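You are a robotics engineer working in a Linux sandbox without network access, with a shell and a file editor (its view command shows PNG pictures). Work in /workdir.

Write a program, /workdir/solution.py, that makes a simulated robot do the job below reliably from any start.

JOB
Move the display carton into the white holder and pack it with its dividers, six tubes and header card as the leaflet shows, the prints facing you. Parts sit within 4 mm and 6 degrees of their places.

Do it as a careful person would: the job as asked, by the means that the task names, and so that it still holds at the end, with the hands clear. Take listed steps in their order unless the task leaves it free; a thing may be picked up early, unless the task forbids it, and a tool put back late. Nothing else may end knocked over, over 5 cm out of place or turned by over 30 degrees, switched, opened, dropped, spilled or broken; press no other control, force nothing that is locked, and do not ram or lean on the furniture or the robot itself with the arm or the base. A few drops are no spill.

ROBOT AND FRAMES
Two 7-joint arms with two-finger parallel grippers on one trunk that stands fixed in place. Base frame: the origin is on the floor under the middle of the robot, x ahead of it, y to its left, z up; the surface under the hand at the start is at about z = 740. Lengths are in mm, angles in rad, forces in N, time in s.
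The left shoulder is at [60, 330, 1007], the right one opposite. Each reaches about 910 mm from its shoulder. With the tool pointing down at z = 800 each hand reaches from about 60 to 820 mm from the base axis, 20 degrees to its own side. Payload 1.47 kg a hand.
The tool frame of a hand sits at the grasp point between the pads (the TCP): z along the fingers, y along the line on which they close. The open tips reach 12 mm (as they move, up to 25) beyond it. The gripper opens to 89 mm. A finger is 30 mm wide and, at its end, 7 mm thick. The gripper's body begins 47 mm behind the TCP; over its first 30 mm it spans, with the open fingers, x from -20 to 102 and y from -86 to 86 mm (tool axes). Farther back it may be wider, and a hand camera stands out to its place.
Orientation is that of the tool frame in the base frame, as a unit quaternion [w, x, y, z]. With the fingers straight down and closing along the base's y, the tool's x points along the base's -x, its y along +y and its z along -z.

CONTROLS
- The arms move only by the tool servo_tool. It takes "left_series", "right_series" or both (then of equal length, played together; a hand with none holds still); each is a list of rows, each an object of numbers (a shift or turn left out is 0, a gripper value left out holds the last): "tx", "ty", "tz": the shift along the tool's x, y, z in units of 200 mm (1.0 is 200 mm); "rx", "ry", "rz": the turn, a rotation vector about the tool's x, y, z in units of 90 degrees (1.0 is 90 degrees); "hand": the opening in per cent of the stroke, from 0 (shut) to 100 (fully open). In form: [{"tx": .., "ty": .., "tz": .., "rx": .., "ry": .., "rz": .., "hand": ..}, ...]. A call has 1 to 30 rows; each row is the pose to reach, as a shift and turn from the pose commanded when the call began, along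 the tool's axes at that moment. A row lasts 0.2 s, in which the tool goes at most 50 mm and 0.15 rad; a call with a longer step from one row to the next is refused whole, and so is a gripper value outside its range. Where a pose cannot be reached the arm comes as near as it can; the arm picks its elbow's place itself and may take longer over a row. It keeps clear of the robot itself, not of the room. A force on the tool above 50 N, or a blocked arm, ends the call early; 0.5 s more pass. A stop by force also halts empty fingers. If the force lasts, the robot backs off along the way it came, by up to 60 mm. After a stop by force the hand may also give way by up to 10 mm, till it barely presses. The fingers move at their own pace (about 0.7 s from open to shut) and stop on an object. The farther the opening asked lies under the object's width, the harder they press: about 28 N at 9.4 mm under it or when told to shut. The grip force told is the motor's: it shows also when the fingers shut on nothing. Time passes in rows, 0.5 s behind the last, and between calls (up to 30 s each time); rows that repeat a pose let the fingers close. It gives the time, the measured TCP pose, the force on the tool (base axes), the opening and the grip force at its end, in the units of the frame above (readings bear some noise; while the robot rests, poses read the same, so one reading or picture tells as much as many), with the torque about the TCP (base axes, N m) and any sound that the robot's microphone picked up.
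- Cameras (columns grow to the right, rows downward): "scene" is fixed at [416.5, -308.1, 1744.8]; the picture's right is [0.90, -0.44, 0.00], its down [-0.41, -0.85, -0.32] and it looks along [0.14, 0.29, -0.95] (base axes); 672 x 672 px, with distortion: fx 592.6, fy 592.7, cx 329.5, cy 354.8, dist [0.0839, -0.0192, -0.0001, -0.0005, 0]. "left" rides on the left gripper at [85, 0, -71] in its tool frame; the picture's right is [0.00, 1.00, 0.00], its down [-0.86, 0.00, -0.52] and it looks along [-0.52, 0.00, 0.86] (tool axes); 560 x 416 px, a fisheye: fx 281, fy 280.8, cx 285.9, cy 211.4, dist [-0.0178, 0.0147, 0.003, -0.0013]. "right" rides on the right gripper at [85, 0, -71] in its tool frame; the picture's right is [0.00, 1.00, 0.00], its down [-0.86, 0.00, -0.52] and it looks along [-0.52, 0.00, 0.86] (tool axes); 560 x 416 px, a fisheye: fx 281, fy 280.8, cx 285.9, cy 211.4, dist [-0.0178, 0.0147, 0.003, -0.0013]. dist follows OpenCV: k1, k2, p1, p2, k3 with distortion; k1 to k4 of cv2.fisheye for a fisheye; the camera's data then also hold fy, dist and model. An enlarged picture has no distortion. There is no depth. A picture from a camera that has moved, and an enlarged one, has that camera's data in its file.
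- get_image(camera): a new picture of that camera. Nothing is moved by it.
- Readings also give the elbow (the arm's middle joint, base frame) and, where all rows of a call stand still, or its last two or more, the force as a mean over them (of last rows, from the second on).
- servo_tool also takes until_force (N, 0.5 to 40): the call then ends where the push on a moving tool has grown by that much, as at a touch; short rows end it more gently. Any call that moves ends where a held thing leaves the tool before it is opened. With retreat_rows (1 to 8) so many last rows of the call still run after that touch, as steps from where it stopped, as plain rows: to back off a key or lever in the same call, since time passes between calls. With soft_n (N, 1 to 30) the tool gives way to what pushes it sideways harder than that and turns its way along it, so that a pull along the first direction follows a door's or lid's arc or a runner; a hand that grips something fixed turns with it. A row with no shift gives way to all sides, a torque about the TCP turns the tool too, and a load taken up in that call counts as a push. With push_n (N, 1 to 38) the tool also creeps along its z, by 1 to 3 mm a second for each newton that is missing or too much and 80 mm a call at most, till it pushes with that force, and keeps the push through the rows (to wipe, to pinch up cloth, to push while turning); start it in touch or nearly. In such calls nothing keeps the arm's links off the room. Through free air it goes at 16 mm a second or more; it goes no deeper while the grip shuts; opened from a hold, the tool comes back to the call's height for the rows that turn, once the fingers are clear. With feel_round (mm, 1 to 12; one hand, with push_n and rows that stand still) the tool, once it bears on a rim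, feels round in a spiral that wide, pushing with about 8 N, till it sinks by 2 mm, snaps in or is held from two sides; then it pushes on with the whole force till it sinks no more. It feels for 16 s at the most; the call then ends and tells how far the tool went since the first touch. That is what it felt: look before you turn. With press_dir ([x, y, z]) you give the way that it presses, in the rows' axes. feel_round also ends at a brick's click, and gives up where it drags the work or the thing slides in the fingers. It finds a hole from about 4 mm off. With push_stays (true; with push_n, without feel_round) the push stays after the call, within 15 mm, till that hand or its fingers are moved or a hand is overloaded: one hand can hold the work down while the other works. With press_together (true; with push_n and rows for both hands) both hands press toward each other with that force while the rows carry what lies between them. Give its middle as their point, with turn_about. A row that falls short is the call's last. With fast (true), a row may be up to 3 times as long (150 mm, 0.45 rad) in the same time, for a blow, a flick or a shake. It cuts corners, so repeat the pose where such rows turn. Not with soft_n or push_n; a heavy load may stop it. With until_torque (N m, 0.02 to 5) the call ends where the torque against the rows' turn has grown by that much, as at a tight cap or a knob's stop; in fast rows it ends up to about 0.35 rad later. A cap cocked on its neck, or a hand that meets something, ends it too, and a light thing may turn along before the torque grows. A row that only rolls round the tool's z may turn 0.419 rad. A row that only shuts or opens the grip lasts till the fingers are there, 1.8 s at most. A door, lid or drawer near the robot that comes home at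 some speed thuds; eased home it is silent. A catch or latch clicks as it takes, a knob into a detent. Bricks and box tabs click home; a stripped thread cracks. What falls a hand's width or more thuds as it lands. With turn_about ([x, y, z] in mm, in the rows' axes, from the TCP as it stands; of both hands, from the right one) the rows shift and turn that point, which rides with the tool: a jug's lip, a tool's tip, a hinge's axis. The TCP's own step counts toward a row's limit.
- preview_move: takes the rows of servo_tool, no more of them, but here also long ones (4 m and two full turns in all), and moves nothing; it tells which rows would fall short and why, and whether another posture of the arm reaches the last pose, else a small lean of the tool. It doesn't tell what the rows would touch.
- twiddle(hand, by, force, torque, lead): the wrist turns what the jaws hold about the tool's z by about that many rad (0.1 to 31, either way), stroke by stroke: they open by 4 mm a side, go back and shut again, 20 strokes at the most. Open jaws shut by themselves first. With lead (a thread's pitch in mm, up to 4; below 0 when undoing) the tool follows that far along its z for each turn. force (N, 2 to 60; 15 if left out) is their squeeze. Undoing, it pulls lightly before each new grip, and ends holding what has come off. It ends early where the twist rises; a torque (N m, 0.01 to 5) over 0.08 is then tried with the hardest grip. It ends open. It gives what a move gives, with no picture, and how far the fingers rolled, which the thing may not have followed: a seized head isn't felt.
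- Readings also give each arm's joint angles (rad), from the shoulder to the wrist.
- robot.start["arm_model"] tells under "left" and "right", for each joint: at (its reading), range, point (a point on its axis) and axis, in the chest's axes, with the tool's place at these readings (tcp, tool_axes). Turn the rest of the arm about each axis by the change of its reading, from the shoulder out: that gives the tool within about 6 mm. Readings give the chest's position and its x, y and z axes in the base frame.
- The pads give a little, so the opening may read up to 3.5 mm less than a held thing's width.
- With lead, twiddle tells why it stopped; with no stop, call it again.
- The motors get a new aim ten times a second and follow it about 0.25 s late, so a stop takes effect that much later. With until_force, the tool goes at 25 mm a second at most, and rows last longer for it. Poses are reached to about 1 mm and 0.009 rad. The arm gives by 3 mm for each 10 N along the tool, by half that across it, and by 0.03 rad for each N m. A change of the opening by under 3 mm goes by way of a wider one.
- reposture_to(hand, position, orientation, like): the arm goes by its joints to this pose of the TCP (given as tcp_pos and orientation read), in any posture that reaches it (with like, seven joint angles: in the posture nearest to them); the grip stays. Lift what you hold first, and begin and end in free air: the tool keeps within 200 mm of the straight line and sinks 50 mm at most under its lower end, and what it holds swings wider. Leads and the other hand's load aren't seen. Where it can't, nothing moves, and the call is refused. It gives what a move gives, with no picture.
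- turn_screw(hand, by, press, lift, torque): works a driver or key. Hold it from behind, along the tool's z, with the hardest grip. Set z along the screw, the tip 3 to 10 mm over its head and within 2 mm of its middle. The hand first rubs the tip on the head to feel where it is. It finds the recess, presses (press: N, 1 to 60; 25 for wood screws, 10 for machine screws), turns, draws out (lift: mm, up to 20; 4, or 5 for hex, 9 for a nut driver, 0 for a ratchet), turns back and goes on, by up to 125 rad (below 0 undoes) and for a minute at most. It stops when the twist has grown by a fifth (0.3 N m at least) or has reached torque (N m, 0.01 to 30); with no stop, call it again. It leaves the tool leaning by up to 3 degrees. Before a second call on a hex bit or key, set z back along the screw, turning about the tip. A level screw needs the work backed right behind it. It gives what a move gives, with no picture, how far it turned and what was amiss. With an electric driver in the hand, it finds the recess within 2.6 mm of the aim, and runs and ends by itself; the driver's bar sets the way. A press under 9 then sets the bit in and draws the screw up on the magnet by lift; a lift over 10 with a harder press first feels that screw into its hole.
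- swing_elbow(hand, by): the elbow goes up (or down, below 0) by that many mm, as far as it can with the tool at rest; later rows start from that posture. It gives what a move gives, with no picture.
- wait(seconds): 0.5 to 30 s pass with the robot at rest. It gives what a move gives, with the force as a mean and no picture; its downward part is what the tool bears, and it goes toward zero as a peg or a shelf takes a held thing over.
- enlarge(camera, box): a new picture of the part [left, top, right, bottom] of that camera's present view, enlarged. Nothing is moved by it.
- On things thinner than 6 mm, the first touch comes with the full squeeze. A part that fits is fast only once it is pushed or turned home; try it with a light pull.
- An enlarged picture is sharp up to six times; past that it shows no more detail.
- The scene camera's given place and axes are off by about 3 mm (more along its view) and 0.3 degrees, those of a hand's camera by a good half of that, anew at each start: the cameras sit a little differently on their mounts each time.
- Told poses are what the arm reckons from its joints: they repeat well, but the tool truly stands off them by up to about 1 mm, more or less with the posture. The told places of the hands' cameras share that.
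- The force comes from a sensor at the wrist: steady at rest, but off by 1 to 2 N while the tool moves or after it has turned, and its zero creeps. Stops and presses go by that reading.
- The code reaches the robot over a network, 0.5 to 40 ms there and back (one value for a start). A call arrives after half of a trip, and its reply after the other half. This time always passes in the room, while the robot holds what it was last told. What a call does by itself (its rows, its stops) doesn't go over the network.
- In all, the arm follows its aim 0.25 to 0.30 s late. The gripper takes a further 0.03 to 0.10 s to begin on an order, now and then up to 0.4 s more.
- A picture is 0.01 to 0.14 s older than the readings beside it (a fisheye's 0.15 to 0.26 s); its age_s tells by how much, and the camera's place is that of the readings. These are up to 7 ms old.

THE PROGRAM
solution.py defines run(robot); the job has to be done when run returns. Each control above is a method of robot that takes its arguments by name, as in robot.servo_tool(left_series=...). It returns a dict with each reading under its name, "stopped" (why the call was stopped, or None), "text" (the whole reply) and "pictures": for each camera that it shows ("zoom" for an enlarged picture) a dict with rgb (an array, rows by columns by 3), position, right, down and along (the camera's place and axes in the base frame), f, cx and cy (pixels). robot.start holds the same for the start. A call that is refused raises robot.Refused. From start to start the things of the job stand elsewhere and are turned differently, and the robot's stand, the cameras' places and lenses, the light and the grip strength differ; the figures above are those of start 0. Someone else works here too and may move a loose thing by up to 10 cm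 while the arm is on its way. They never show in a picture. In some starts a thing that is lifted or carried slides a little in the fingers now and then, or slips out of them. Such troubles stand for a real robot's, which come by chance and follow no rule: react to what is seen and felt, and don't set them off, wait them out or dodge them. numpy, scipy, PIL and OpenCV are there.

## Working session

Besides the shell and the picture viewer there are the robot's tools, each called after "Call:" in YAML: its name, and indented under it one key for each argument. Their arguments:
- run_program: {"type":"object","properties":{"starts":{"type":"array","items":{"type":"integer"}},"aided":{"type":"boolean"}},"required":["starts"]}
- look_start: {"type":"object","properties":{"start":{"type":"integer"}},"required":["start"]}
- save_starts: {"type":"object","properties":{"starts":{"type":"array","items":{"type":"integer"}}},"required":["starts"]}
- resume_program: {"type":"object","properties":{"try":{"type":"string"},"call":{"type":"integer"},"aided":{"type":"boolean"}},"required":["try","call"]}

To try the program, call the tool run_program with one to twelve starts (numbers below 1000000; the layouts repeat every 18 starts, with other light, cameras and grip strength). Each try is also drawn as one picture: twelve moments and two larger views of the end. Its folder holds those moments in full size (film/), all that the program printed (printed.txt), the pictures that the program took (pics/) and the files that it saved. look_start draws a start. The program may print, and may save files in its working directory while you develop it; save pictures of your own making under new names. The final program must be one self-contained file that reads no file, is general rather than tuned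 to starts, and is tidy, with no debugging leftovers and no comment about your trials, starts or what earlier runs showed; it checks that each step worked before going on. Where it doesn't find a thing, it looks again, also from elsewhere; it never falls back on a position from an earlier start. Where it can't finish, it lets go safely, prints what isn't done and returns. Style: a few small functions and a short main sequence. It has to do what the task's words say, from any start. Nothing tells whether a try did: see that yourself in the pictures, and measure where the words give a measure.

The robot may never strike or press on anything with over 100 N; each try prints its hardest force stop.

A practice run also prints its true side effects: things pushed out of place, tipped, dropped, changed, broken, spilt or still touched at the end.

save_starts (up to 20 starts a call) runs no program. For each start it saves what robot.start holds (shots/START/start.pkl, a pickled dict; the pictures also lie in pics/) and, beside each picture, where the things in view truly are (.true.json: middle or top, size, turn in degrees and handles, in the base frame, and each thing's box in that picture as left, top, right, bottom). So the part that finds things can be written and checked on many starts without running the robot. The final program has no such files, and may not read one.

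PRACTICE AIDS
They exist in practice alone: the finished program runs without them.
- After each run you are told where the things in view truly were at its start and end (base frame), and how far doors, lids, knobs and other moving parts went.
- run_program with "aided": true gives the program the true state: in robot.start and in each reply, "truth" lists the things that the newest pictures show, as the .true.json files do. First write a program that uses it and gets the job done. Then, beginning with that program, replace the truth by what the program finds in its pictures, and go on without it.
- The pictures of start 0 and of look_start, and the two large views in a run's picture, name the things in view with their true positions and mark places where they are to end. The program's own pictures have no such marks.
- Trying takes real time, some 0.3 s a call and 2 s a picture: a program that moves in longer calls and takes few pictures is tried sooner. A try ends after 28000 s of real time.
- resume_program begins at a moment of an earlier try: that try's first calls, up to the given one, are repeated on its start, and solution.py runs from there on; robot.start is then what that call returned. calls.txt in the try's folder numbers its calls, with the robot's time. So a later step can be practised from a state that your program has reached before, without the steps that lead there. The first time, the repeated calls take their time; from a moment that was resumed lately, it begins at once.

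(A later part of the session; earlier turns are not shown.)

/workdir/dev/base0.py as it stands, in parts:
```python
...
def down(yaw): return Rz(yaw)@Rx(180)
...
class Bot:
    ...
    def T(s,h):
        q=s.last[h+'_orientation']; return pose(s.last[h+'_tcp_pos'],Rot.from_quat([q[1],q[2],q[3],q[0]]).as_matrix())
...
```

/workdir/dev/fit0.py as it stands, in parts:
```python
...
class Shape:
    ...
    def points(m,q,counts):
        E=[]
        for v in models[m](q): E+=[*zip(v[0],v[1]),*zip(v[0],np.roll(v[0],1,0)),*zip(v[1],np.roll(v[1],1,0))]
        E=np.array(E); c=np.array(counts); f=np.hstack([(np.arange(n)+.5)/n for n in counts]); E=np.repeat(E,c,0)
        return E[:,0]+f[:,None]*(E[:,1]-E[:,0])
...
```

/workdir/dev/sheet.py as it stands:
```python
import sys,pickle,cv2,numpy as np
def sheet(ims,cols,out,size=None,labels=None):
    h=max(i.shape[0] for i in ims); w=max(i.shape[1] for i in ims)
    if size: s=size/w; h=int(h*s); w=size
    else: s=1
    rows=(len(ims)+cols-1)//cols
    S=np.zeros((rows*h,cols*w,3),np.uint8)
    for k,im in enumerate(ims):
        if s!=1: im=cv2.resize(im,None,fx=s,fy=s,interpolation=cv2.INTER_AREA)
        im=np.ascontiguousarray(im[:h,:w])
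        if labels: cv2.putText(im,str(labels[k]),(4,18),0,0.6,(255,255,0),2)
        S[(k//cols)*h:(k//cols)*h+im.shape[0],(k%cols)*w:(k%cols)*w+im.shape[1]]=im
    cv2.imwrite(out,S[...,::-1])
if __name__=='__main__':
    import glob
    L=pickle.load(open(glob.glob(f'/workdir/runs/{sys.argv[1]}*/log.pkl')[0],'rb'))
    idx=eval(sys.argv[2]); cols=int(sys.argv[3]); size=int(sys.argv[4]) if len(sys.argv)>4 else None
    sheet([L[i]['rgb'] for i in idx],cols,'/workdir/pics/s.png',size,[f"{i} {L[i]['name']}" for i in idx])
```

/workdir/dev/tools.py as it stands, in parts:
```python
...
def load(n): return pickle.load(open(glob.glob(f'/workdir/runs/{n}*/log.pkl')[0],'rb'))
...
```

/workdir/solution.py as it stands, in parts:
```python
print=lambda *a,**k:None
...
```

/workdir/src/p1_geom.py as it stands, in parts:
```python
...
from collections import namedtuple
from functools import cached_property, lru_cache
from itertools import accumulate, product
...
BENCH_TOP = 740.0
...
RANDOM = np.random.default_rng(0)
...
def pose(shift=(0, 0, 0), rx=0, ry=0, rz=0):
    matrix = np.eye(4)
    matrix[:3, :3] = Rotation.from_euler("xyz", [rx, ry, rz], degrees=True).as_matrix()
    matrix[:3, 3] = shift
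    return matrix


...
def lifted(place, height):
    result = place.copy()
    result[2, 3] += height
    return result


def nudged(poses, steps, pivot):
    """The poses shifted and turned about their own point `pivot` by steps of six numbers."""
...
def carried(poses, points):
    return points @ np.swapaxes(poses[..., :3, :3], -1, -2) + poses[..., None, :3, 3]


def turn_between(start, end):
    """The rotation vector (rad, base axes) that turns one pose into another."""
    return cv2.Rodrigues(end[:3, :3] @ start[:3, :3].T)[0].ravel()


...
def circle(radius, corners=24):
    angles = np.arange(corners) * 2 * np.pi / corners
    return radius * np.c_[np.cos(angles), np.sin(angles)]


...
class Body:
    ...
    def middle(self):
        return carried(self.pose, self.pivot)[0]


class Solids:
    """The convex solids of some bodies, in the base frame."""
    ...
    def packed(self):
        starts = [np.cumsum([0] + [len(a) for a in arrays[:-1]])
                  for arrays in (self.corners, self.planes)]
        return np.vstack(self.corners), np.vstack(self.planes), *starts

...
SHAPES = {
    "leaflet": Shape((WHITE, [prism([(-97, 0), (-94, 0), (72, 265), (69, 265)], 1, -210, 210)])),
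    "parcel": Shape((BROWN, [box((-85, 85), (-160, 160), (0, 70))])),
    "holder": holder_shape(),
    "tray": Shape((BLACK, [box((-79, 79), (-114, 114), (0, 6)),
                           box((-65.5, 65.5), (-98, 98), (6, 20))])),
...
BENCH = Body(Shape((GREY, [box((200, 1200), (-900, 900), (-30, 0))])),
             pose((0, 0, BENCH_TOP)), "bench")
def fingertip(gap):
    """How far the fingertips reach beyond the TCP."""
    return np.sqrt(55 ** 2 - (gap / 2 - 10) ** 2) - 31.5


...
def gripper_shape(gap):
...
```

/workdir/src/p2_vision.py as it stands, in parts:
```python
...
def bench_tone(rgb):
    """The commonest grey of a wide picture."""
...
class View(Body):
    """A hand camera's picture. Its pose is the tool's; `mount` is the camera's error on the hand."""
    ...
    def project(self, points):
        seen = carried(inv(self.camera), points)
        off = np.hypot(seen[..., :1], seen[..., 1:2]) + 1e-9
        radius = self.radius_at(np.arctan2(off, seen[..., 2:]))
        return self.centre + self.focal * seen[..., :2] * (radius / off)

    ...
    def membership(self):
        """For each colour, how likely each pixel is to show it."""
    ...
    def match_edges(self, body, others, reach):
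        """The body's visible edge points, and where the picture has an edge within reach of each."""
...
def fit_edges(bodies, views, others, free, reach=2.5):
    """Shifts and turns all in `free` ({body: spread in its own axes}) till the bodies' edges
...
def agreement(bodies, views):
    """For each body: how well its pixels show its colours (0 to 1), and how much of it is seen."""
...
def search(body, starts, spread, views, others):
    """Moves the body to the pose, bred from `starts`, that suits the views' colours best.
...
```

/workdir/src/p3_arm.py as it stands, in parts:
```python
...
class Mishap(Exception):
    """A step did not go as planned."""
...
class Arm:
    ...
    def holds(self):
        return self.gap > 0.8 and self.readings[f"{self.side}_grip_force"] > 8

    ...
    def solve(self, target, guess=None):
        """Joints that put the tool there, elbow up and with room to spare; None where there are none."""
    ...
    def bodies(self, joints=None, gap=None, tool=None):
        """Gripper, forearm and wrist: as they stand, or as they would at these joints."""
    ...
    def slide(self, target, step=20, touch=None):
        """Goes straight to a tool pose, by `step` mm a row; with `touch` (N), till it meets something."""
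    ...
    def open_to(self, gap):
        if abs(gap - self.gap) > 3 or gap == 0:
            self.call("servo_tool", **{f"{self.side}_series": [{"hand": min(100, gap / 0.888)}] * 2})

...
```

```bash
cd /workdir; cat > src/p4_plan.py <<'E'


# ---------------------------------------------------------------- grips and plans

Grip = namedtuple("Grip", "cost taken held width opening rise")
Plan = namedtuple("Plan", "cost arm part grip target blockers")
HOVER = 76


def signed(*values):
    return sorted({sign * value for value in values for sign in (1, -1)})


def grips(points, width, depths, openings, leans, rolls=(0,), heading=90, rise=HOVER, cost=0):
    """Tool poses in a part's frame, with the fingertips `depth` beyond one of the points.
    A roll only serves the taking: once it is free, the part settles flat between the pads."""
    result = []
    for point, depth, opening, lean, roll, flip in product(points, depths, openings, leans, rolls,
                                                           (0, 180)):
        above = pose(point, rx=180, rz=heading + flip)
        back = pose(ry=lean) @ pose((0, 0, depth - fingertip(width)))
        awkward = (cost + (0.02 * lean ** 2 if heading else 0) + 0.3 * roll ** 2
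                   + 0.2 * abs(point[1] - points[0][1]) * (points[0][1] == 0) - 3 * depth)
        result.append(Grip(awkward, above @ pose(rx=roll) @ back, above @ back, width, opening, rise))
    return result


GRIPS = {
    "carton": grips([(42.4, y, 46) for y in (0, 30, -30)], 10, [8], [36], signed(0, 12, 24, 36)),
    "divider": grips([(0, 0, 41)], 3, [7], [11], signed(0, 10, 20, 30), signed(0, 3, 6)),
    "short": grips([(0, y, 42.5) for y in (21, -21)], 3, [5.5], [14], signed(0, 8, 16, 24)),
    "card": grips([(0, y, 161) for y in (0, 40, -40)], 2, [8], [20], signed(0, 15, 30, 45),
                  signed(0, 4, 8, 12, 16), rise=36),
    "tube": grips([(0, 0, 104)], 10, [14], [36, 28], signed(0, 10, 20, 30, 40))
    + grips([(0, 0, 38), (0, 0, 50)], 33, [1, 7], [58], [55, 62, 70, 76], heading=0, cost=20)
    + grips([(0, 0, 42)], 33, [1, 6], [58], signed(97, 112, 127), heading=0, cost=30),
}


def grips_for(name):
    return GRIPS["short" if name == "short divider" else name.split()[-1]]


def rate(arm, tool, rise, grip, part, solids, movable):
    """What it costs to take or leave a part with the tool there, and the tubes in the way of it."""
    joints = arm.solve(tool) if tool[2, 2] < -0.2 else None
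    above = None if joints is None else arm.solve(lifted(tool, rise), joints)
    if above is None:
        return np.inf, []
    sweep = [Body(body.shape, lifted(body.pose, height))
             for body in arm.bodies(joints, grip.opening, tool) for height in np.linspace(0, rise, 3)]
    gaps = solids.gaps(Solids(sweep + [Body(gripper_shape(grip.width), tool)]))
    own = Solids([part]).gaps(Solids(sweep))[0]
    loose = np.array([body in movable for body in solids.bodies])
    if min(own, gaps[~loose].min()) < 1.2:
        return np.inf, []
    blockers = [body for body, gap in zip(solids.bodies, gaps) if gap < 5 and body in movable]
    crowding = np.sum(np.maximum(0, 14 - np.maximum(0, np.r_[gaps, own])) ** 2)
    stretch = max(0, 1.1 - above[3]) ** 2
    return 0.3 * crowding + 120 * stretch + 2 * abs(joints[6]) + 200 * len(blockers), blockers


def best_plan(arm, part, targets, obstacles, movable, bound=np.inf):
    """The cheapest way, if under the bound, for one arm to bring a part to one of (cost, pose)."""
    solids, best = Solids(obstacles), None
    takes = []
    for grip in grips_for(part.name):
        cost, blockers = rate(arm, part.pose @ grip.taken, grip.rise, grip, part, solids, movable)
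        takes.append((cost + grip.cost, grip, blockers))
    for cost, grip, blockers in sorted(takes, key=lambda take: take[0]):
        for extra, target in targets:
            if cost + extra >= bound:
                break
            placed = Body(part.shape, target)
            more, others = rate(arm, target @ grip.held, HOVER, grip, placed, solids, movable)
            if cost + extra + more < bound:
                bound = cost + extra + more
                best = Plan(bound, arm, part, grip, target, blockers + others)
    return best
E
cat > src/p5_job.py <<'E'


# ---------------------------------------------------------------- the job

Seat = namedtuple("Seat", "name pose")
TUBES = ("cream tube", "green tube", "pink tube")
SEATS = [Seat("carton", pose((0, 0, 6))), Seat("long divider", pose((-2, 0, 3))),
         *[Seat("short divider", pose((-2, y, 3), rz=90)) for y in (24.5, -24.5)],
         *[Seat(name, pose((x, y, 3))) for x in (18.5, -22.5) for name, y in zip(TUBES, (49, 0, -49))],
         Seat("header card", pose((43, 0, 3)))]
FIXTURES = ("leaflet", "parcel", "parcel", "tray", "holder", "rack")
INVENTORY = (*FIXTURES, "carton", "header card", "long divider", "short divider", "short divider",
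             *TUBES[::-1] * 2)
RACK_SLOTS = {"header card": [pose((52, 0, 6), ry=1)], "long divider": [pose((0, 0, 6))],
              "short divider": [pose((-52, y, 6)) for y in (46, -46)]}
LYING = [pose((0, 0, 16), ry=97.5) @ pose(rz=side) for side in (0, 180)]

# Camera stations: eye, focus, and whether the camera is behind the hand.
OVERHEAD = (530, 250, 1280), (560, 250, 740), False
PERCH = (320, 400, 1150), (560, 130, 740), True
ELSEWHERE = [((420, 170, 1120), (640, 170, 740), False), ((620, 480, 1120), (600, 200, 740), True)]

LEVEL = np.array([1, 1, 0.01, 0.01, 0.01, 0.6])
FREE = np.ones(6)


def distance(a, b, pivot):
    """How far (mm) and by how much of a turn two poses of a part differ."""
    return norm((a - b)[:3] @ np.r_[pivot, 1]), np.degrees(norm(turn_between(a, b)))


def strewn(rests, xs, ys, turn, count):
    steps = RANDOM.uniform([xs[0], ys[0], BENCH_TOP, 0, 0, -turn],
                           [xs[1], ys[1], BENCH_TOP, 0, 0, turn], (count, 6))
    return nudged(np.array(rests)[np.arange(count) % len(rests)], steps, np.zeros(3))


class Job:
    """What is known of the things on the bench, and the steps that move them."""

    def __init__(self, robot):
        self.arms = [Arm(robot, side) for side in ("left", "right")]
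        self.things, self.packed = [], {}

    def named(self, name):
        return [thing for thing in self.things if thing.name == name]

    def others(self, *these):
        return [BENCH] + [thing for thing in self.things if thing not in these]

    def loose(self, *names):
        return [thing for thing in self.things if thing.name in names
                and thing not in self.packed.values()]

    def partner(self, arm):
        return self.arms[arm is self.arms[0]]

    def travel(self, arm, target, load=None):
        arm.travel(target, self.others(load) + self.partner(arm).bodies(), load)

    # ------------------------------------------------------------ looking

    def look(self, focus=None, radius=0):
        robot_bodies = [body for arm in self.arms for body in arm.bodies()]
        return [view for arm in self.arms if (view := arm.look(robot_bodies, focus, radius))]

    def look_from(self, station):
        for arm in sorted(self.arms, key=lambda arm: arm.tool[2, 3]):
            self.travel(arm, arm.station(*station))
        return self.look()

    def calibrate_on_fingers(self, arm):
        arm.open_to(53)
        gripper = Body(gripper_shape(arm.gap), arm.tool)
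        view = arm.look([gripper], carried(arm.tool, np.array([0, 0, 5]))[0], 55)
        fit_edges([gripper], [view], [], {arm.mount: np.array([2, 2, 2, 0.01, 0.01, 0.01])}, 4)

    def calibrate_on_fixtures(self, views):
        fixtures = self.named("holder") + self.named("rack")
        views = views + self.look(fixtures[0].middle, 200)
        free = {fixture: 3 * LEVEL for fixture in fixtures}
        free.update({arm.mount: 0.25 * FREE for arm in self.arms})
        fit_edges(fixtures, views, self.others(*fixtures), free, 5)

    def quality(self, thing, views):
        """Fits a thing by its edges; tells how well its edges and colours then suit the views."""
        play = 3 * (LEVEL if thing.name in FIXTURES else FREE)
        share = fit_edges([thing], views, self.others(thing), {thing: play}, 4)
        return share + agreement([thing] + self.others(thing), views)[thing][0]

    def locate(self, thing, views, guesses):
        """Tries (starting poses, spread) guesses till one suits the views well; keeps the best."""
        trials = []
        for starts, spread in guesses:
            if spread is not None:
                search(thing, starts, spread, views, self.others(thing))
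                starts = [thing.pose] + [thing.pose @ pose(rz=180)] * (thing.name == "carton")
            for thing.pose in starts:
                trials.append((self.quality(thing, views), thing.pose))
            if max(quality for quality, _ in trials) > 1.25:
                break
        quality, thing.pose = max(trials, key=lambda trial: trial[0])
        return quality > 0.8

    def confirm(self, thing, views):
        """Measures a thing that should be near its known pose."""
        return self.locate(thing, views, [([thing.pose], None), ([thing.pose], 8 * FREE)])

    def guesses(self, name):
        """Where and how a thing of that name may stand."""
        level = np.array([25, 25, 0, 0, 0, 12])
        if name in FIXTURES:
            xs = (820, 1050) if name in ("leaflet", "parcel") else (400, 850)
            return [(strewn([pose()], xs, (-750, 650), 20, 8000), level)]
        x, y = self.named("holder")[0].pose[:2, 3]
        bench = (x - 380, x + 260), (y - 620, y + 620), 180, 20000
        if name in RACK_SLOTS:
            return [([self.named("rack")[0].pose @ slot for slot in RACK_SLOTS[name]], None)]
        if name == "carton":
            return [(strewn([pose()], *bench), level * (1, 1, 0, 0, 0, 2))]
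        return [(strewn([pose(), LYING[0]], *bench), np.array([20, 20, 5, 6, 6, 25]))] * 2

    def take_stock(self, views, names=INVENTORY):
        """Looks in the views for all that is not known. Tells whether nothing is missing now."""
        for number, name in enumerate(names):
            if len(self.named(name)) <= names[:number].count(name):
                thing = Body(SHAPES[name], np.eye(4), name)
                if self.locate(thing, views, self.guesses(name)):
                    self.things.append(thing)
        return all(len(self.named(name)) == names.count(name) for name in names)

    def forget_moved(self, views):
        """Forgets the loose things that the views do not show where they were."""
        seen = agreement(self.others(), views)
        gone = [thing for thing in self.loose(*(seat.name for seat in SEATS))
                if seen[thing][1] > 1000 and seen[thing][0] < 0.3]
        self.things = self.others(*gone)[1:]
        return gone

    def find_all(self, views, names=INVENTORY):
        """Takes stock, with more views from elsewhere as long as something is missing."""
        for station in ELSEWHERE:
            if self.take_stock(views, names):
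                return True
            views += self.look_from(station)
        return self.take_stock(views, names)

    def first_survey(self):
        views = self.look_from(OVERHEAD)
        for arm in self.arms:
            self.calibrate_on_fingers(arm)
            arm.open_to(88)
        views += self.look_from(PERCH)
        self.find_all(views, FIXTURES)
        if not (self.named("holder") and self.named("rack")):
            raise Mishap("the holder or the rack is not to be seen")
        self.find_all(views)
        self.calibrate_on_fixtures(views)

    def survey(self):
        for arm in self.arms:
            arm.open_to(88) if arm.tool[2, 3] > 1000 else None
        views = self.look_from(OVERHEAD) + self.look_from(PERCH)
        self.forget_moved(views)
        self.find_all(views)

    def measure_at_holder(self, part):
        """Measures a part against the holder and the carton in it, if it is near them."""
        holder, carton = self.named("holder")[0], self.packed.get(0)
        if norm((part.middle - holder.middle)[:2]) > 120:
            return self.confirm(part, self.look(part.middle, part.shape.radius + 30))
        views = self.look((part.middle + holder.middle) / 2, 140)
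        anchors = [holder] + ([carton] if carton and carton is not part else [])
        before = anchors[-1].pose
        free = {view: np.array([0.7, 0.7, 0.7, 0.15, 0.15, 0.15]) for view in views}
        free.update({anchor: LEVEL for anchor in anchors[1:]})
        fit_edges(anchors, views, self.others(*anchors), free, 3)
        for inside in (p for number, p in self.packed.items() if number and p is not part):
            inside.pose = anchors[-1].pose @ inv(before) @ inside.pose
        return self.confirm(part, views)

    # ------------------------------------------------------------ planning

    def seat_poses(self, number):
        """The poses in which a part sits right in that seat."""
        seat, anchor = SEATS[number], self.packed[0] if number else self.named("holder")[0]
        turns = (0,) if seat.name in ("carton", "header card") else (0, 180)
        return [anchor.pose @ seat.pose @ pose(rz=turn) for turn in turns]

    def misfit(self, part, number):
        """How far a part is off that seat, as a share of the 4 mm and 6 degrees allowed."""
        return min(max(np.divide(distance(part.pose, place, part.pivot), (4, 6)))
                   for place in self.seat_poses(number))

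    def free_spots(self, tube, rests, turns):
        """(cost, pose) for a tube on the free bench before the holder, best first."""
        holder = self.named("holder")[0]
        solids, spots = Solids(self.others(tube)[1:]), []
        for x, y in product(range(-280, -130, 35), range(-400, 401, 40)):
            place = pose(carried(holder.pose, np.array([x, y, 0]))[0])
            room = solids.gaps(Solids([Body(tube.shape, place)])).min()
            cost = 0.01 * max(0, 130 - room) ** 2 + 0.05 * norm((place - holder.pose)[:2, 3])
            if room > (50 if rests is UPRIGHT else 90):
                spots.append((cost, place))
        return [(cost, place @ pose(rz=turn) @ rest @ pose((0, 0, -55 * (rests is LYING))))
                for cost, place in sorted(spots, key=lambda spot: spot[0])[:10]
                for turn in turns for rest in rests]

    def plan(self, parts, targets, keep=()):
        best = None
        for part, arm in product(parts, self.arms):
            partner = self.partner(arm)
            perched = partner.bodies(partner.solve(partner.station(*PERCH)), 88)
            movable = [tube for tube in self.loose(*TUBES) if tube not in keep]
            best = best_plan(arm, part, targets, self.others(part) + perched, movable,
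                             best.cost if best else np.inf) or best
        return best

    def plan_aside(self, tube, keep=()):
        """Stands a tube on a free spot; failing that, lays it there with its crimp toward the robot."""
        plan = (self.plan([tube], self.free_spots(tube, UPRIGHT, range(0, 360, 45)), keep)
                or self.plan([tube], self.free_spots(tube, LYING, (150, 180, 210)), keep))
        if plan and plan.blockers:
            return self.plan_aside(plan.blockers[0], (*keep, tube))
        return plan

    def next_move(self, number):
        """The move that fills a seat, or else the one that makes way for that."""
        places, parts = self.seat_poses(number), self.loose(SEATS[number].name)
        parts = [part for part in parts if norm((part.middle - places[0][:3, 3])[:2]) < 20] or parts
        plan = self.plan(parts, [(0, place) for place in places])
        room = Solids([Body(SHAPES[SEATS[number].name], places[0])])
        in_way = [tube for tube in self.loose(*TUBES) if tube not in parts
                  and room.gaps(Solids([tube]))[0] < 20]
        for tube in in_way + (plan.blockers if plan else self.loose(*TUBES) and parts):
            if tube.name in TUBES and (aside := self.plan_aside(tube)):
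                return aside, None
        if plan is None or in_way or plan.blockers:
            raise Mishap(f"no way to get at the {SEATS[number].name}")
        return plan, number

    # ------------------------------------------------------------ handling

    def approach(self, plan):
        """Brings the open hand over the part and looks again. Tells whether the plan still holds."""
        arm, part, grip = plan.arm, plan.part, plan.grip
        partner, planned = self.partner(arm), part.pose
        self.travel(partner, partner.station(*PERCH))
        partner.open_to(88)
        arm.open_to(grip.opening)
        self.travel(arm, lifted(planned @ grip.taken, grip.rise))
        views = self.look()
        if not self.confirm(part, self.look(part.middle, part.shape.radius + 30)):
            self.things.remove(part)
        if self.forget_moved(views) or part not in self.things:
            if not self.take_stock(views):
                self.survey()
            return False
        return max(distance(planned, part.pose, part.pivot)) < 7

    def take(self, plan):
        arm, part, grip = plan.arm, plan.part, plan.grip
        tool = part.pose @ grip.taken
        arm.slide(lifted(tool, grip.rise - 10))
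        arm.slide(tool, step=4, touch=5)
        if norm((arm.tool - tool)[:3, 3]) > 4:
            raise Mishap(f"the hand did not get down to the {part.name}")
        arm.open_to(0)
        if not arm.holds or abs(arm.gap - grip.width) > 7:
            arm.open_to(grip.opening)
            raise Mishap(f"the fingers missed the {part.name}")
        arm.slide(lifted(arm.tool, grip.rise), step=8)
        part.pose = arm.tool @ inv(grip.held)

    def line_up(self, arm, part, aim):
        """Moves the held part to just above its aim, measuring how it really lies in the hand."""
        for _ in range(4):
            if not arm.holds:
                raise Mishap(f"the {part.name} slipped out")
            seen = self.measure_at_holder(part)
            in_hand, above = inv(arm.tool) @ part.pose, lifted(aim(), HOVER)
            off = max(distance(part.pose, above, np.zeros(3)))
            arm.slide(above @ inv(in_hand), step=8)
            part.pose = arm.tool @ in_hand
            if seen and off < 3:
                break

    def set_in(self, arm, part, grip, aim):
        """Carries the held part to its aim and lets go of it once it is down. Tells whether it is."""
        in_hand = inv(arm.tool) @ part.pose
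        self.travel(arm, lifted(aim(), HOVER) @ grip.held, part)
        for _ in range(3):
            part.pose = arm.tool @ in_hand
            self.line_up(arm, part, aim)
            in_hand = inv(arm.tool) @ part.pose
            arm.slide(lifted(aim(), -2) @ inv(in_hand), step=2.5, touch=5 if part.name in TUBES else 10)
            part.pose = arm.tool @ in_hand
            short = (part.pose - aim())[2, 3]
            if short < 3.5 and arm.holds:
                arm.open_to(grip.opening)
            arm.slide(lifted(arm.tool, HOVER - short), step=8)
            if short < 3.5:
                return True
        part.pose = arm.tool @ in_hand
        return False

    def move(self, plan, number):
        """Carries out a plan; `number` is the seat that it is to fill, if any."""
        if not self.approach(plan):
            return
        arm, part, origin = plan.arm, plan.part, plan.part.pose

        def aim():
            places = [plan.target] if number is None else self.seat_poses(number)
            return min(places, key=lambda place: norm(place - plan.target))

        self.take(plan)
        if not self.set_in(arm, part, plan.grip, aim):
            self.set_in(arm, part, plan.grip, lambda: origin)
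        if not self.measure_at_holder(part):
            self.things.remove(part)
            self.survey()
        elif number is not None and self.misfit(part, number) < 0.75:
            self.packed[number] = part

    def let_go(self):
        """Sets down whatever is held and lifts the hands off the work."""
        for arm in self.arms:
            with suppress(Mishap):
                if arm.holds:
                    arm.slide(lifted(arm.tool, BENCH_TOP - arm.tool[2, 3]), step=5, touch=4)
                    arm.open_to(arm.gap + 16)
                if arm.tool[2, 3] < 950:
                    arm.slide(lifted(arm.tool, HOVER), step=8)

    def fill(self, number):
        """Fills one seat, starting afresh after each mishap. Tells whether it is filled."""
        shaken = False
        for _ in range(14):
            if number in self.packed:
                break
            try:
                if shaken or not self.loose(SEATS[number].name):
                    self.survey()
                self.move(*self.next_move(number))
                shaken = False
            except Mishap as mishap:
                print(f"{SEATS[number].name}: {mishap}")
                self.let_go()
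                shaken = True
        return number in self.packed

    def withdraw(self):
        self.let_go()
        with suppress(Mishap):
            self.look_from(PERCH)


def run(robot):
    job = Job(robot)
    try:
        job.first_survey()
        for number in range(len(SEATS)):
            if not job.fill(number):
                break
    except Mishap as mishap:
        print(mishap)
    job.withdraw()
    undone = [seat.name for number, seat in enumerate(SEATS) if number not in job.packed]
    print("Not done: " + ", ".join(undone) if undone else "The display is packed.")
E
sed -i 's/^LYING = /UPRIGHT = [pose()]\nLYING = /' src/p5_job.py
sed -i 's/^from functools/from contextlib import suppress\nfrom functools/' src/p1_geom.py
cat > dev/lib.py <<'E'
import glob,json,pickle,time,sys
for f in sorted(glob.glob('/workdir/src/p*.py')): exec(compile(open(f).read(),f,'exec'))
from sheet import sheet
np.set_printoptions(precision=2,suppress=True,linewidth=170)
def L_(s): return pickle.load(open(sorted(glob.glob(f'/workdir/runs/00[789]_start{s}/log.pkl'))[-1],'rb'))
def mkviews(L,mounts=None):
    mounts=mounts or {h:Body(None,np.eye(4)) for h in ('left','right')}
    V=[];grey={}
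    for p in L:
        if p['cam']=='scene': continue
        if p.get('model')=='fisheye' and p['cam'] not in grey: grey[p['cam']]=bench_tone(p['rgb'])
        rb=[Body(gripper_shape(round(g)),T) for g,T in zip(p['gap'],(p['TL'],p['TR']))]
        v=View(p,p['TL'] if p['cam']=='left' else p['TR'],mounts[p['cam']],grey[p['cam']],rb); v.tag=p['name']; v.cam=p['cam']; V.append(v)
    return V,mounts
def truths(L):
    out=[]
    for p in L:
        for t in p['truth'] or []:
            if not any(o['name']==t['name'] and norm(np.array(o['centre'])-t['centre'])<10 for o in out): out.append(t)
    return out
def overlay(v,bodies,others=(),scale=1,col=(0,255,0)):
    im=cv2.resize(v.rgb,None,fx=scale,fy=scale,interpolation=cv2.INTER_CUBIC)
    for b in bodies:
        m=v.match_edges(b,[o for o in list(bodies)+list(others) if o is not b],2)
        for u in v.project(carried(b.pose,m.points)): cv2.circle(im,tuple(np.round(((u+.5)*scale-.5)*4).astype(int)),2,col,-1,cv2.LINE_AA,2)
    return im
PAL=np.array([(255,0,255),(128,128,128),(255,255,255),(0,0,0),(160,90,20),(240,220,150),(255,150,170),(200,0,40),(150,240,170),(0,110,40)],float)
def classim(v):
    m=v.membership.copy(); m[0]=1-m.sum(0); return np.einsum('chw,ck->hwk',m,PAL).clip(0,255).astype(np.uint8)
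def yaw_of(T): return np.degrees(np.arctan2(-T[0,1],T[1,1]))
def tilt_of(T): return np.degrees(np.arccos(T[2,2].clip(-1,1)))
def calib(L,V):
    for v,k in ((V[1],0),(V[3],1)):
        g=v.robot_bodies[k]; g.shape=gripper_shape(L[1]['gap'][k])
        fit_edges([g],[v],[],{v.mount:np.array([2,2,2,.01,.01,.01])},4)
def err(b,T):
    c=[t for t in T if b.name.split()[-1] in t['name'].split() and (b.name.split()[0] in t['name'] or 'tube' in b.name)]
    if not c: return f"({b.pose[0,3]:.0f},{b.pose[1,3]:.0f},{yaw_of(b.pose):.0f})"
    t=min(c,key=lambda t:norm(t['centre']-b.middle)); m=360 if b.name=='carton' else 180
    return f"[{norm(t['centre']-b.middle):.0f},{(yaw_of(b.pose)-90-t['yaw']+m/2)%m-m/2:.0f},{tilt_of(b.pose)-t['tilt']:.0f}]"
class Still:
    class Refused(Exception): pass
    def __init__(s,k): s.start=pickle.load(open(f'/workdir/shots/{k%18}/start.pkl','rb'))
E
cat > dev/t15.py <<'E'
exec(open('lib.py').read())
for s in eval(sys.argv[1]):
    L=L_(s); V,M=mkviews(L); calib(L,V); T=truths(L); t0=time.time()
    job=Job(Still(s)); Q={}
    q0=job.quality
    def q(th,views):
        r=q0(th,views); Q.setdefault(th,[]).append(round(float(r),2)); return r
    job.quality=q
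    ok=job.take_stock([v for v in V if v.bend is not None])
    print(s,ok,round(time.time()-t0),' '.join(f"{'' if b in job.things else '!'}{b.name[:3]}{'/'.join(map(str,Q[b]))}{err(b,T)}" for b in Q),flush=True)
    pickle.dump([(b.name,b.pose) for b in job.things],open(f'/workdir/dev/W{s}.pkl','wb'))
E
cd dev; export OMP_NUM_THREADS=1 OPENBLAS_NUM_THREADS=1; (timeout 560 python t15.py "range(36,45)" > a.txt 2>&1 &) ; timeout 560 python t15.py "range(45,54)" > b.txt 2>&1; sleep 5; cat a.txt b.txt
```

```text
36 True 27 lea1.2(920,-176,-4) par1.47(925,281,-2) par1.11(919,-581,5) tra1.54(626,-417,-0) hol1.31(607,-148,-0) rac1.03(700,121,-0) car1.53/1.4[3,-0,0] hea1.51[1,-0,-1] lon1.45[3,-0,2] sho1.48/1.46[1,1,1] sho1.49/1.46[1,0,1] pin1.26[3,3,3] gre1.39[6,1,2] cre1.36[4,4,2] pin1.36[3,-0,-1] gre1.41[4,0,1] cre1.3[4,-2,1]
37 True 28 lea1.07(920,-131,-3) par1.53(924,327,-2) par1.14(913,-516,2) tra1.47(622,-370,-1) hol1.36(606,-100,0) rac1.07(700,171,-0) car1.52/1.38[1,-0,0] hea1.61[3,-0,-0] lon1.44[1,0,1] sho1.38/1.52[2,-1,1] sho1.38/1.61[2,-0,2] pin1.48[2,-2,0] gre1.64[4,1,1] cre1.29[3,-0,1] pin1.3[4,-0,2] gre1.52[4,1,-2] cre1.61[4,1,0]
38 True 33 lea1.08(917,-123,4) par1.43(925,280,-2) par1.2(912,-580,3) tra1.58(626,-420,0) hol1.38(608,-149,0) rac0.95(702,121,-0) car1.51/1.25[4,-0,3] hea1.55[2,0,-0] lon1.4[2,0,1] sho1.47/1.34[3,1,1] sho1.21/1.34[2,2,2] pin1.2/1.2[2,1,1] gre1.29[1,-1,2] cre0.94/0.97[340,30,97] pin1.26[6,6,1] gre1.33[3,0,1] cre1.56[2,3,0]
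39 True 33 lea1.21(924,-74,-2) par1.12(922,-528,4) par1.27(917,329,-5) tra1.64(626,-369,0) hol1.46(608,-99,0) rac0.97(701,170,0) car1.45/1.24[4,-0,0] hea1.5[5,0,-0] lon1.48[3,0,1] sho1.54/1.37[4,2,1] sho1.55/1.37[3,-0,1] pin1.19/1.25[2,1,1] gre1.39[4,-1,1] cre0.94/0.93[298,60,103] pin1.32[4,2,1] gre1.39[2,-1,1] cre1.26[1,-1,1]
40 True 29 lea0.99(930,-58,-7) par1.49(925,379,-2) par1.05(915,-474,2) tra1.51(623,-320,-0) hol1.59(606,-50,-0) rac1.1(701,220,-0) car1.63/1.5[1,0,0] hea1.72[2,0,-1] lon1.43[2,0,2] sho1.38/1.59[2,0,2] sho1.38/1.57[3,-1,2] pin1.13/1.47[2,3,-0] gre1.48[3,1,1] cre1.47[3,1,1] pin1.47[3,1,1] gre1.47[1,0,1] cre1.51[3,-1,1]
Traceback (most recent call last):
  File "/workdir/dev/t15.py", line 9, in <module>
    ok=job.take_stock([v for v in V if v.bend is not None])
  File "/workdir/src/p5_job.py", line 129, in take_stock
    if self.locate(thing, views, self.guesses(name)):
                                 ~~~~~~~~~~~~^^^^^^
  File "/workdir/src/p5_job.py", line 119, in guesses
    return [([self.named("rack")[0].pose @ slot for slot in RACK_SLOTS[name]], None)]
              ~~~~~~~~~~~~~~~~~~^^^
IndexError: list index out of range
45 True 28 lea1.36(910,-20,0) par1.35(922,432,-3) par1.11(920,-423,4) tra1.61(626,-268,-0) hol1.5(607,2,0) rac1.06(701,272,0) car1.36/1.56[2,-0,0] hea1.67[5,-0,-1] lon1.54[3,0,1] sho1.53/1.63[2,-0,0] sho1.53/1.61[2,-1,1] pin1.48[5,-0,0] gre1.52[3,2,0] cre1.48[4,1,1] pin1.33[2,-1,2] gre1.4[4,-1,1] cre1.67[4,0,0]
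46 True 31 lea1.03(915,-43,-9) par1.09(918,-477,4) par1.48(926,380,-2) tra1.62(626,-322,0) hol1.32(608,-49,-0) rac1.0(702,221,-0) car1.46/1.27[4,-0,2] hea1.62[3,-1,-1] lon1.49[2,-0,2] sho1.53/1.48[3,0,0] sho1.7/1.48[4,-0,1] pin1.28[3,1,1] gre1.44[2,0,1] cre1.39[6,-1,-0] pin1.25[3,2,1] gre1.28[4,-0,1] cre0.9/0.94[205,85,95]
47 True 29 lea1.36(897,-62,0) par1.47(922,328,-2) par1.05(934,-517,-7) tra1.66(625,-368,0) hol1.55(606,-98,0) rac1.07(700,172,0) car1.44/1.56[3,-0,1] hea1.63[3,-0,-0] lon1.53[2,-0,2] sho1.52/1.4[4,1,1] sho1.53/1.4[3,-0,1] pin1.62[1,-0,-1] gre1.4[3,-0,0] cre1.42[1,1,1] pin1.38[3,-1,2] gre1.37[1,1,1] cre1.38[2,-2,3]
48 True 29 lea1.29(914,-149,-2) par1.58(927,280,-2) par1.21(921,-575,2) tra1.58(624,-418,-0) hol1.18(607,-148,-0) rac1.04(702,122,-0) car1.55/1.33[2,-0,0] hea1.67[3,-0,-0] lon1.46[1,0,1] sho1.44/1.42[3,1,2] sho1.46/1.42[3,1,3] pin1.44[1,-2,1] gre1.35[1,-0,1] cre1.43[1,-1,1] pin1.28[2,0,1] gre1.38[1,1,1] cre1.46[4,-1,1]
49 True 26 lea1.11(890,-150,-6) par1.55(925,281,-2) par1.1(922,-575,4) tra1.58(627,-418,0) hol1.32(608,-148,0) rac1.01(701,123,-0) car1.54/1.41[1,1,0] hea1.62[2,0,-1] lon1.39[3,0,2] sho1.35/1.53[2,0,2] sho1.35/1.46[2,0,2] pin1.35[3,1,3] gre1.43[2,-4,2] cre1.34[2,3,2] pin1.26[5,4,1] gre1.28[6,-0,1] cre1.36[1,-1,1]
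50 True 28 lea1.21(986,-2,2) par1.47(976,432,-2) par1.14(967,-427,3) tra1.29(677,-270,0) hol1.47(659,1,-0) rac0.88(753,271,0) car1.65/1.46[2,0,1] hea1.65[3,-0,-1] lon1.45[4,1,3] sho1.46/1.6[3,1,3] sho1.45/1.52[3,2,1] pin1.43[2,0,1] gre1.27[6,4,10] cre1.37[3,1,1] pin1.35[2,-1,2] gre1.33[3,-3,1] cre1.34[2,-0,0]
51 True 28 lea0.93(922,-21,-0) par1.18(966,-423,3) par1.27(969,431,-5) tra1.37(676,-271,-0) hol1.3(659,2,-0) rac0.94(753,271,-0) car1.51/1.27[3,0,1] hea1.72[6,0,-0] lon1.55[4,-0,1] sho1.62/1.59[5,-0,1] sho1.3/1.59[2,1,2] pin1.49[5,-1,-0] gre1.49[3,-0,1] cre1.6[4,-0,-0] pin1.47[5,0,1] gre1.27[12,2,2] cre1.58[5,-2,0]
52 True 28 lea1.1(911,-69,5) par1.13(917,-521,3) par1.33(923,330,-4) tra1.7(626,-368,-0) hol1.49(609,-98,-0) rac1.01(703,172,0) car1.52/1.47[3,-0,1] hea1.59[4,0,-0] lon1.45[5,-0,0] sho1.53/1.44[5,1,2] sho1.43/1.44[3,-0,1] pin1.37[4,-4,1] gre1.44[4,2,1] cre1.38[2,-0,0] pin1.39[3,-1,2] gre1.3[5,4,3] cre1.55[4,-2,1]
53 True 31 lea0.93(928,-53,-12) par1.52(927,332,-2) par1.1(920,-517,4) tra1.51(627,-371,0) hol1.4(610,-100,0) rac1.09(703,171,0) car1.57/1.47[4,-0,1] hea1.7[5,-1,-0] lon1.51[3,-1,2] sho1.46/1.55[4,-0,0] sho1.46/1.62[3,-0,1] pin1.29[3,-6,0] gre1.54[3,-1,0] cre1.42[4,-2,1] pin1.27[3,-2,2] gre1.34[3,2,1] cre0.91/0.89[257,-25,101]
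```

```bash
cd /workdir/dev; cat >> lib.py <<'E'
def loadW(s): return [Body(SHAPES[n],p,n) for n,p in pickle.load(open(f'/workdir/dev/W{s}.pkl','rb'))]
E
cat > t16.py <<'E'
exec(open('lib.py').read())
ims=[]
for s in eval(sys.argv[1]):
    L=L_(s); V,M=mkviews(L); calib(L,V); W=loadW(s)
    B=[b for b in W if b.name in('leaflet','parcel','cream tube')]
    print(s,[(b.name,b.middle.round()) for b in B])
    for i in (0,2):
        ims+=[overlay(V[i],B,[BENCH]+[b for b in W if b not in B]),classim(V[i])]
sheet(ims,4,'/workdir/pics/s.png',490)
E
python t16.py "(38,46,51)"
```

```text
38 [('leaflet', array([ 905., -124.,  873.])), ('parcel', array([925., 280., 775.])), ('parcel', array([ 912., -580.,  775.])), ('cream tube', array([451., 213., 746.])), ('cream tube', array([ 531., -450.,  799.]))]
46 [('leaflet', array([903., -41., 872.])), ('parcel', array([ 918., -477.,  775.])), ('parcel', array([926., 380., 775.])), ('cream tube', array([ 779., -125.,  747.])), ('cream tube', array([413., 148., 759.]))]
51 [('leaflet', array([910., -21., 872.])), ('parcel', array([ 966., -423.,  775.])), ('parcel', array([969., 431., 775.])), ('cream tube', array([600., 195., 746.])), ('cream tube', array([782., -11., 795.]))]
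```

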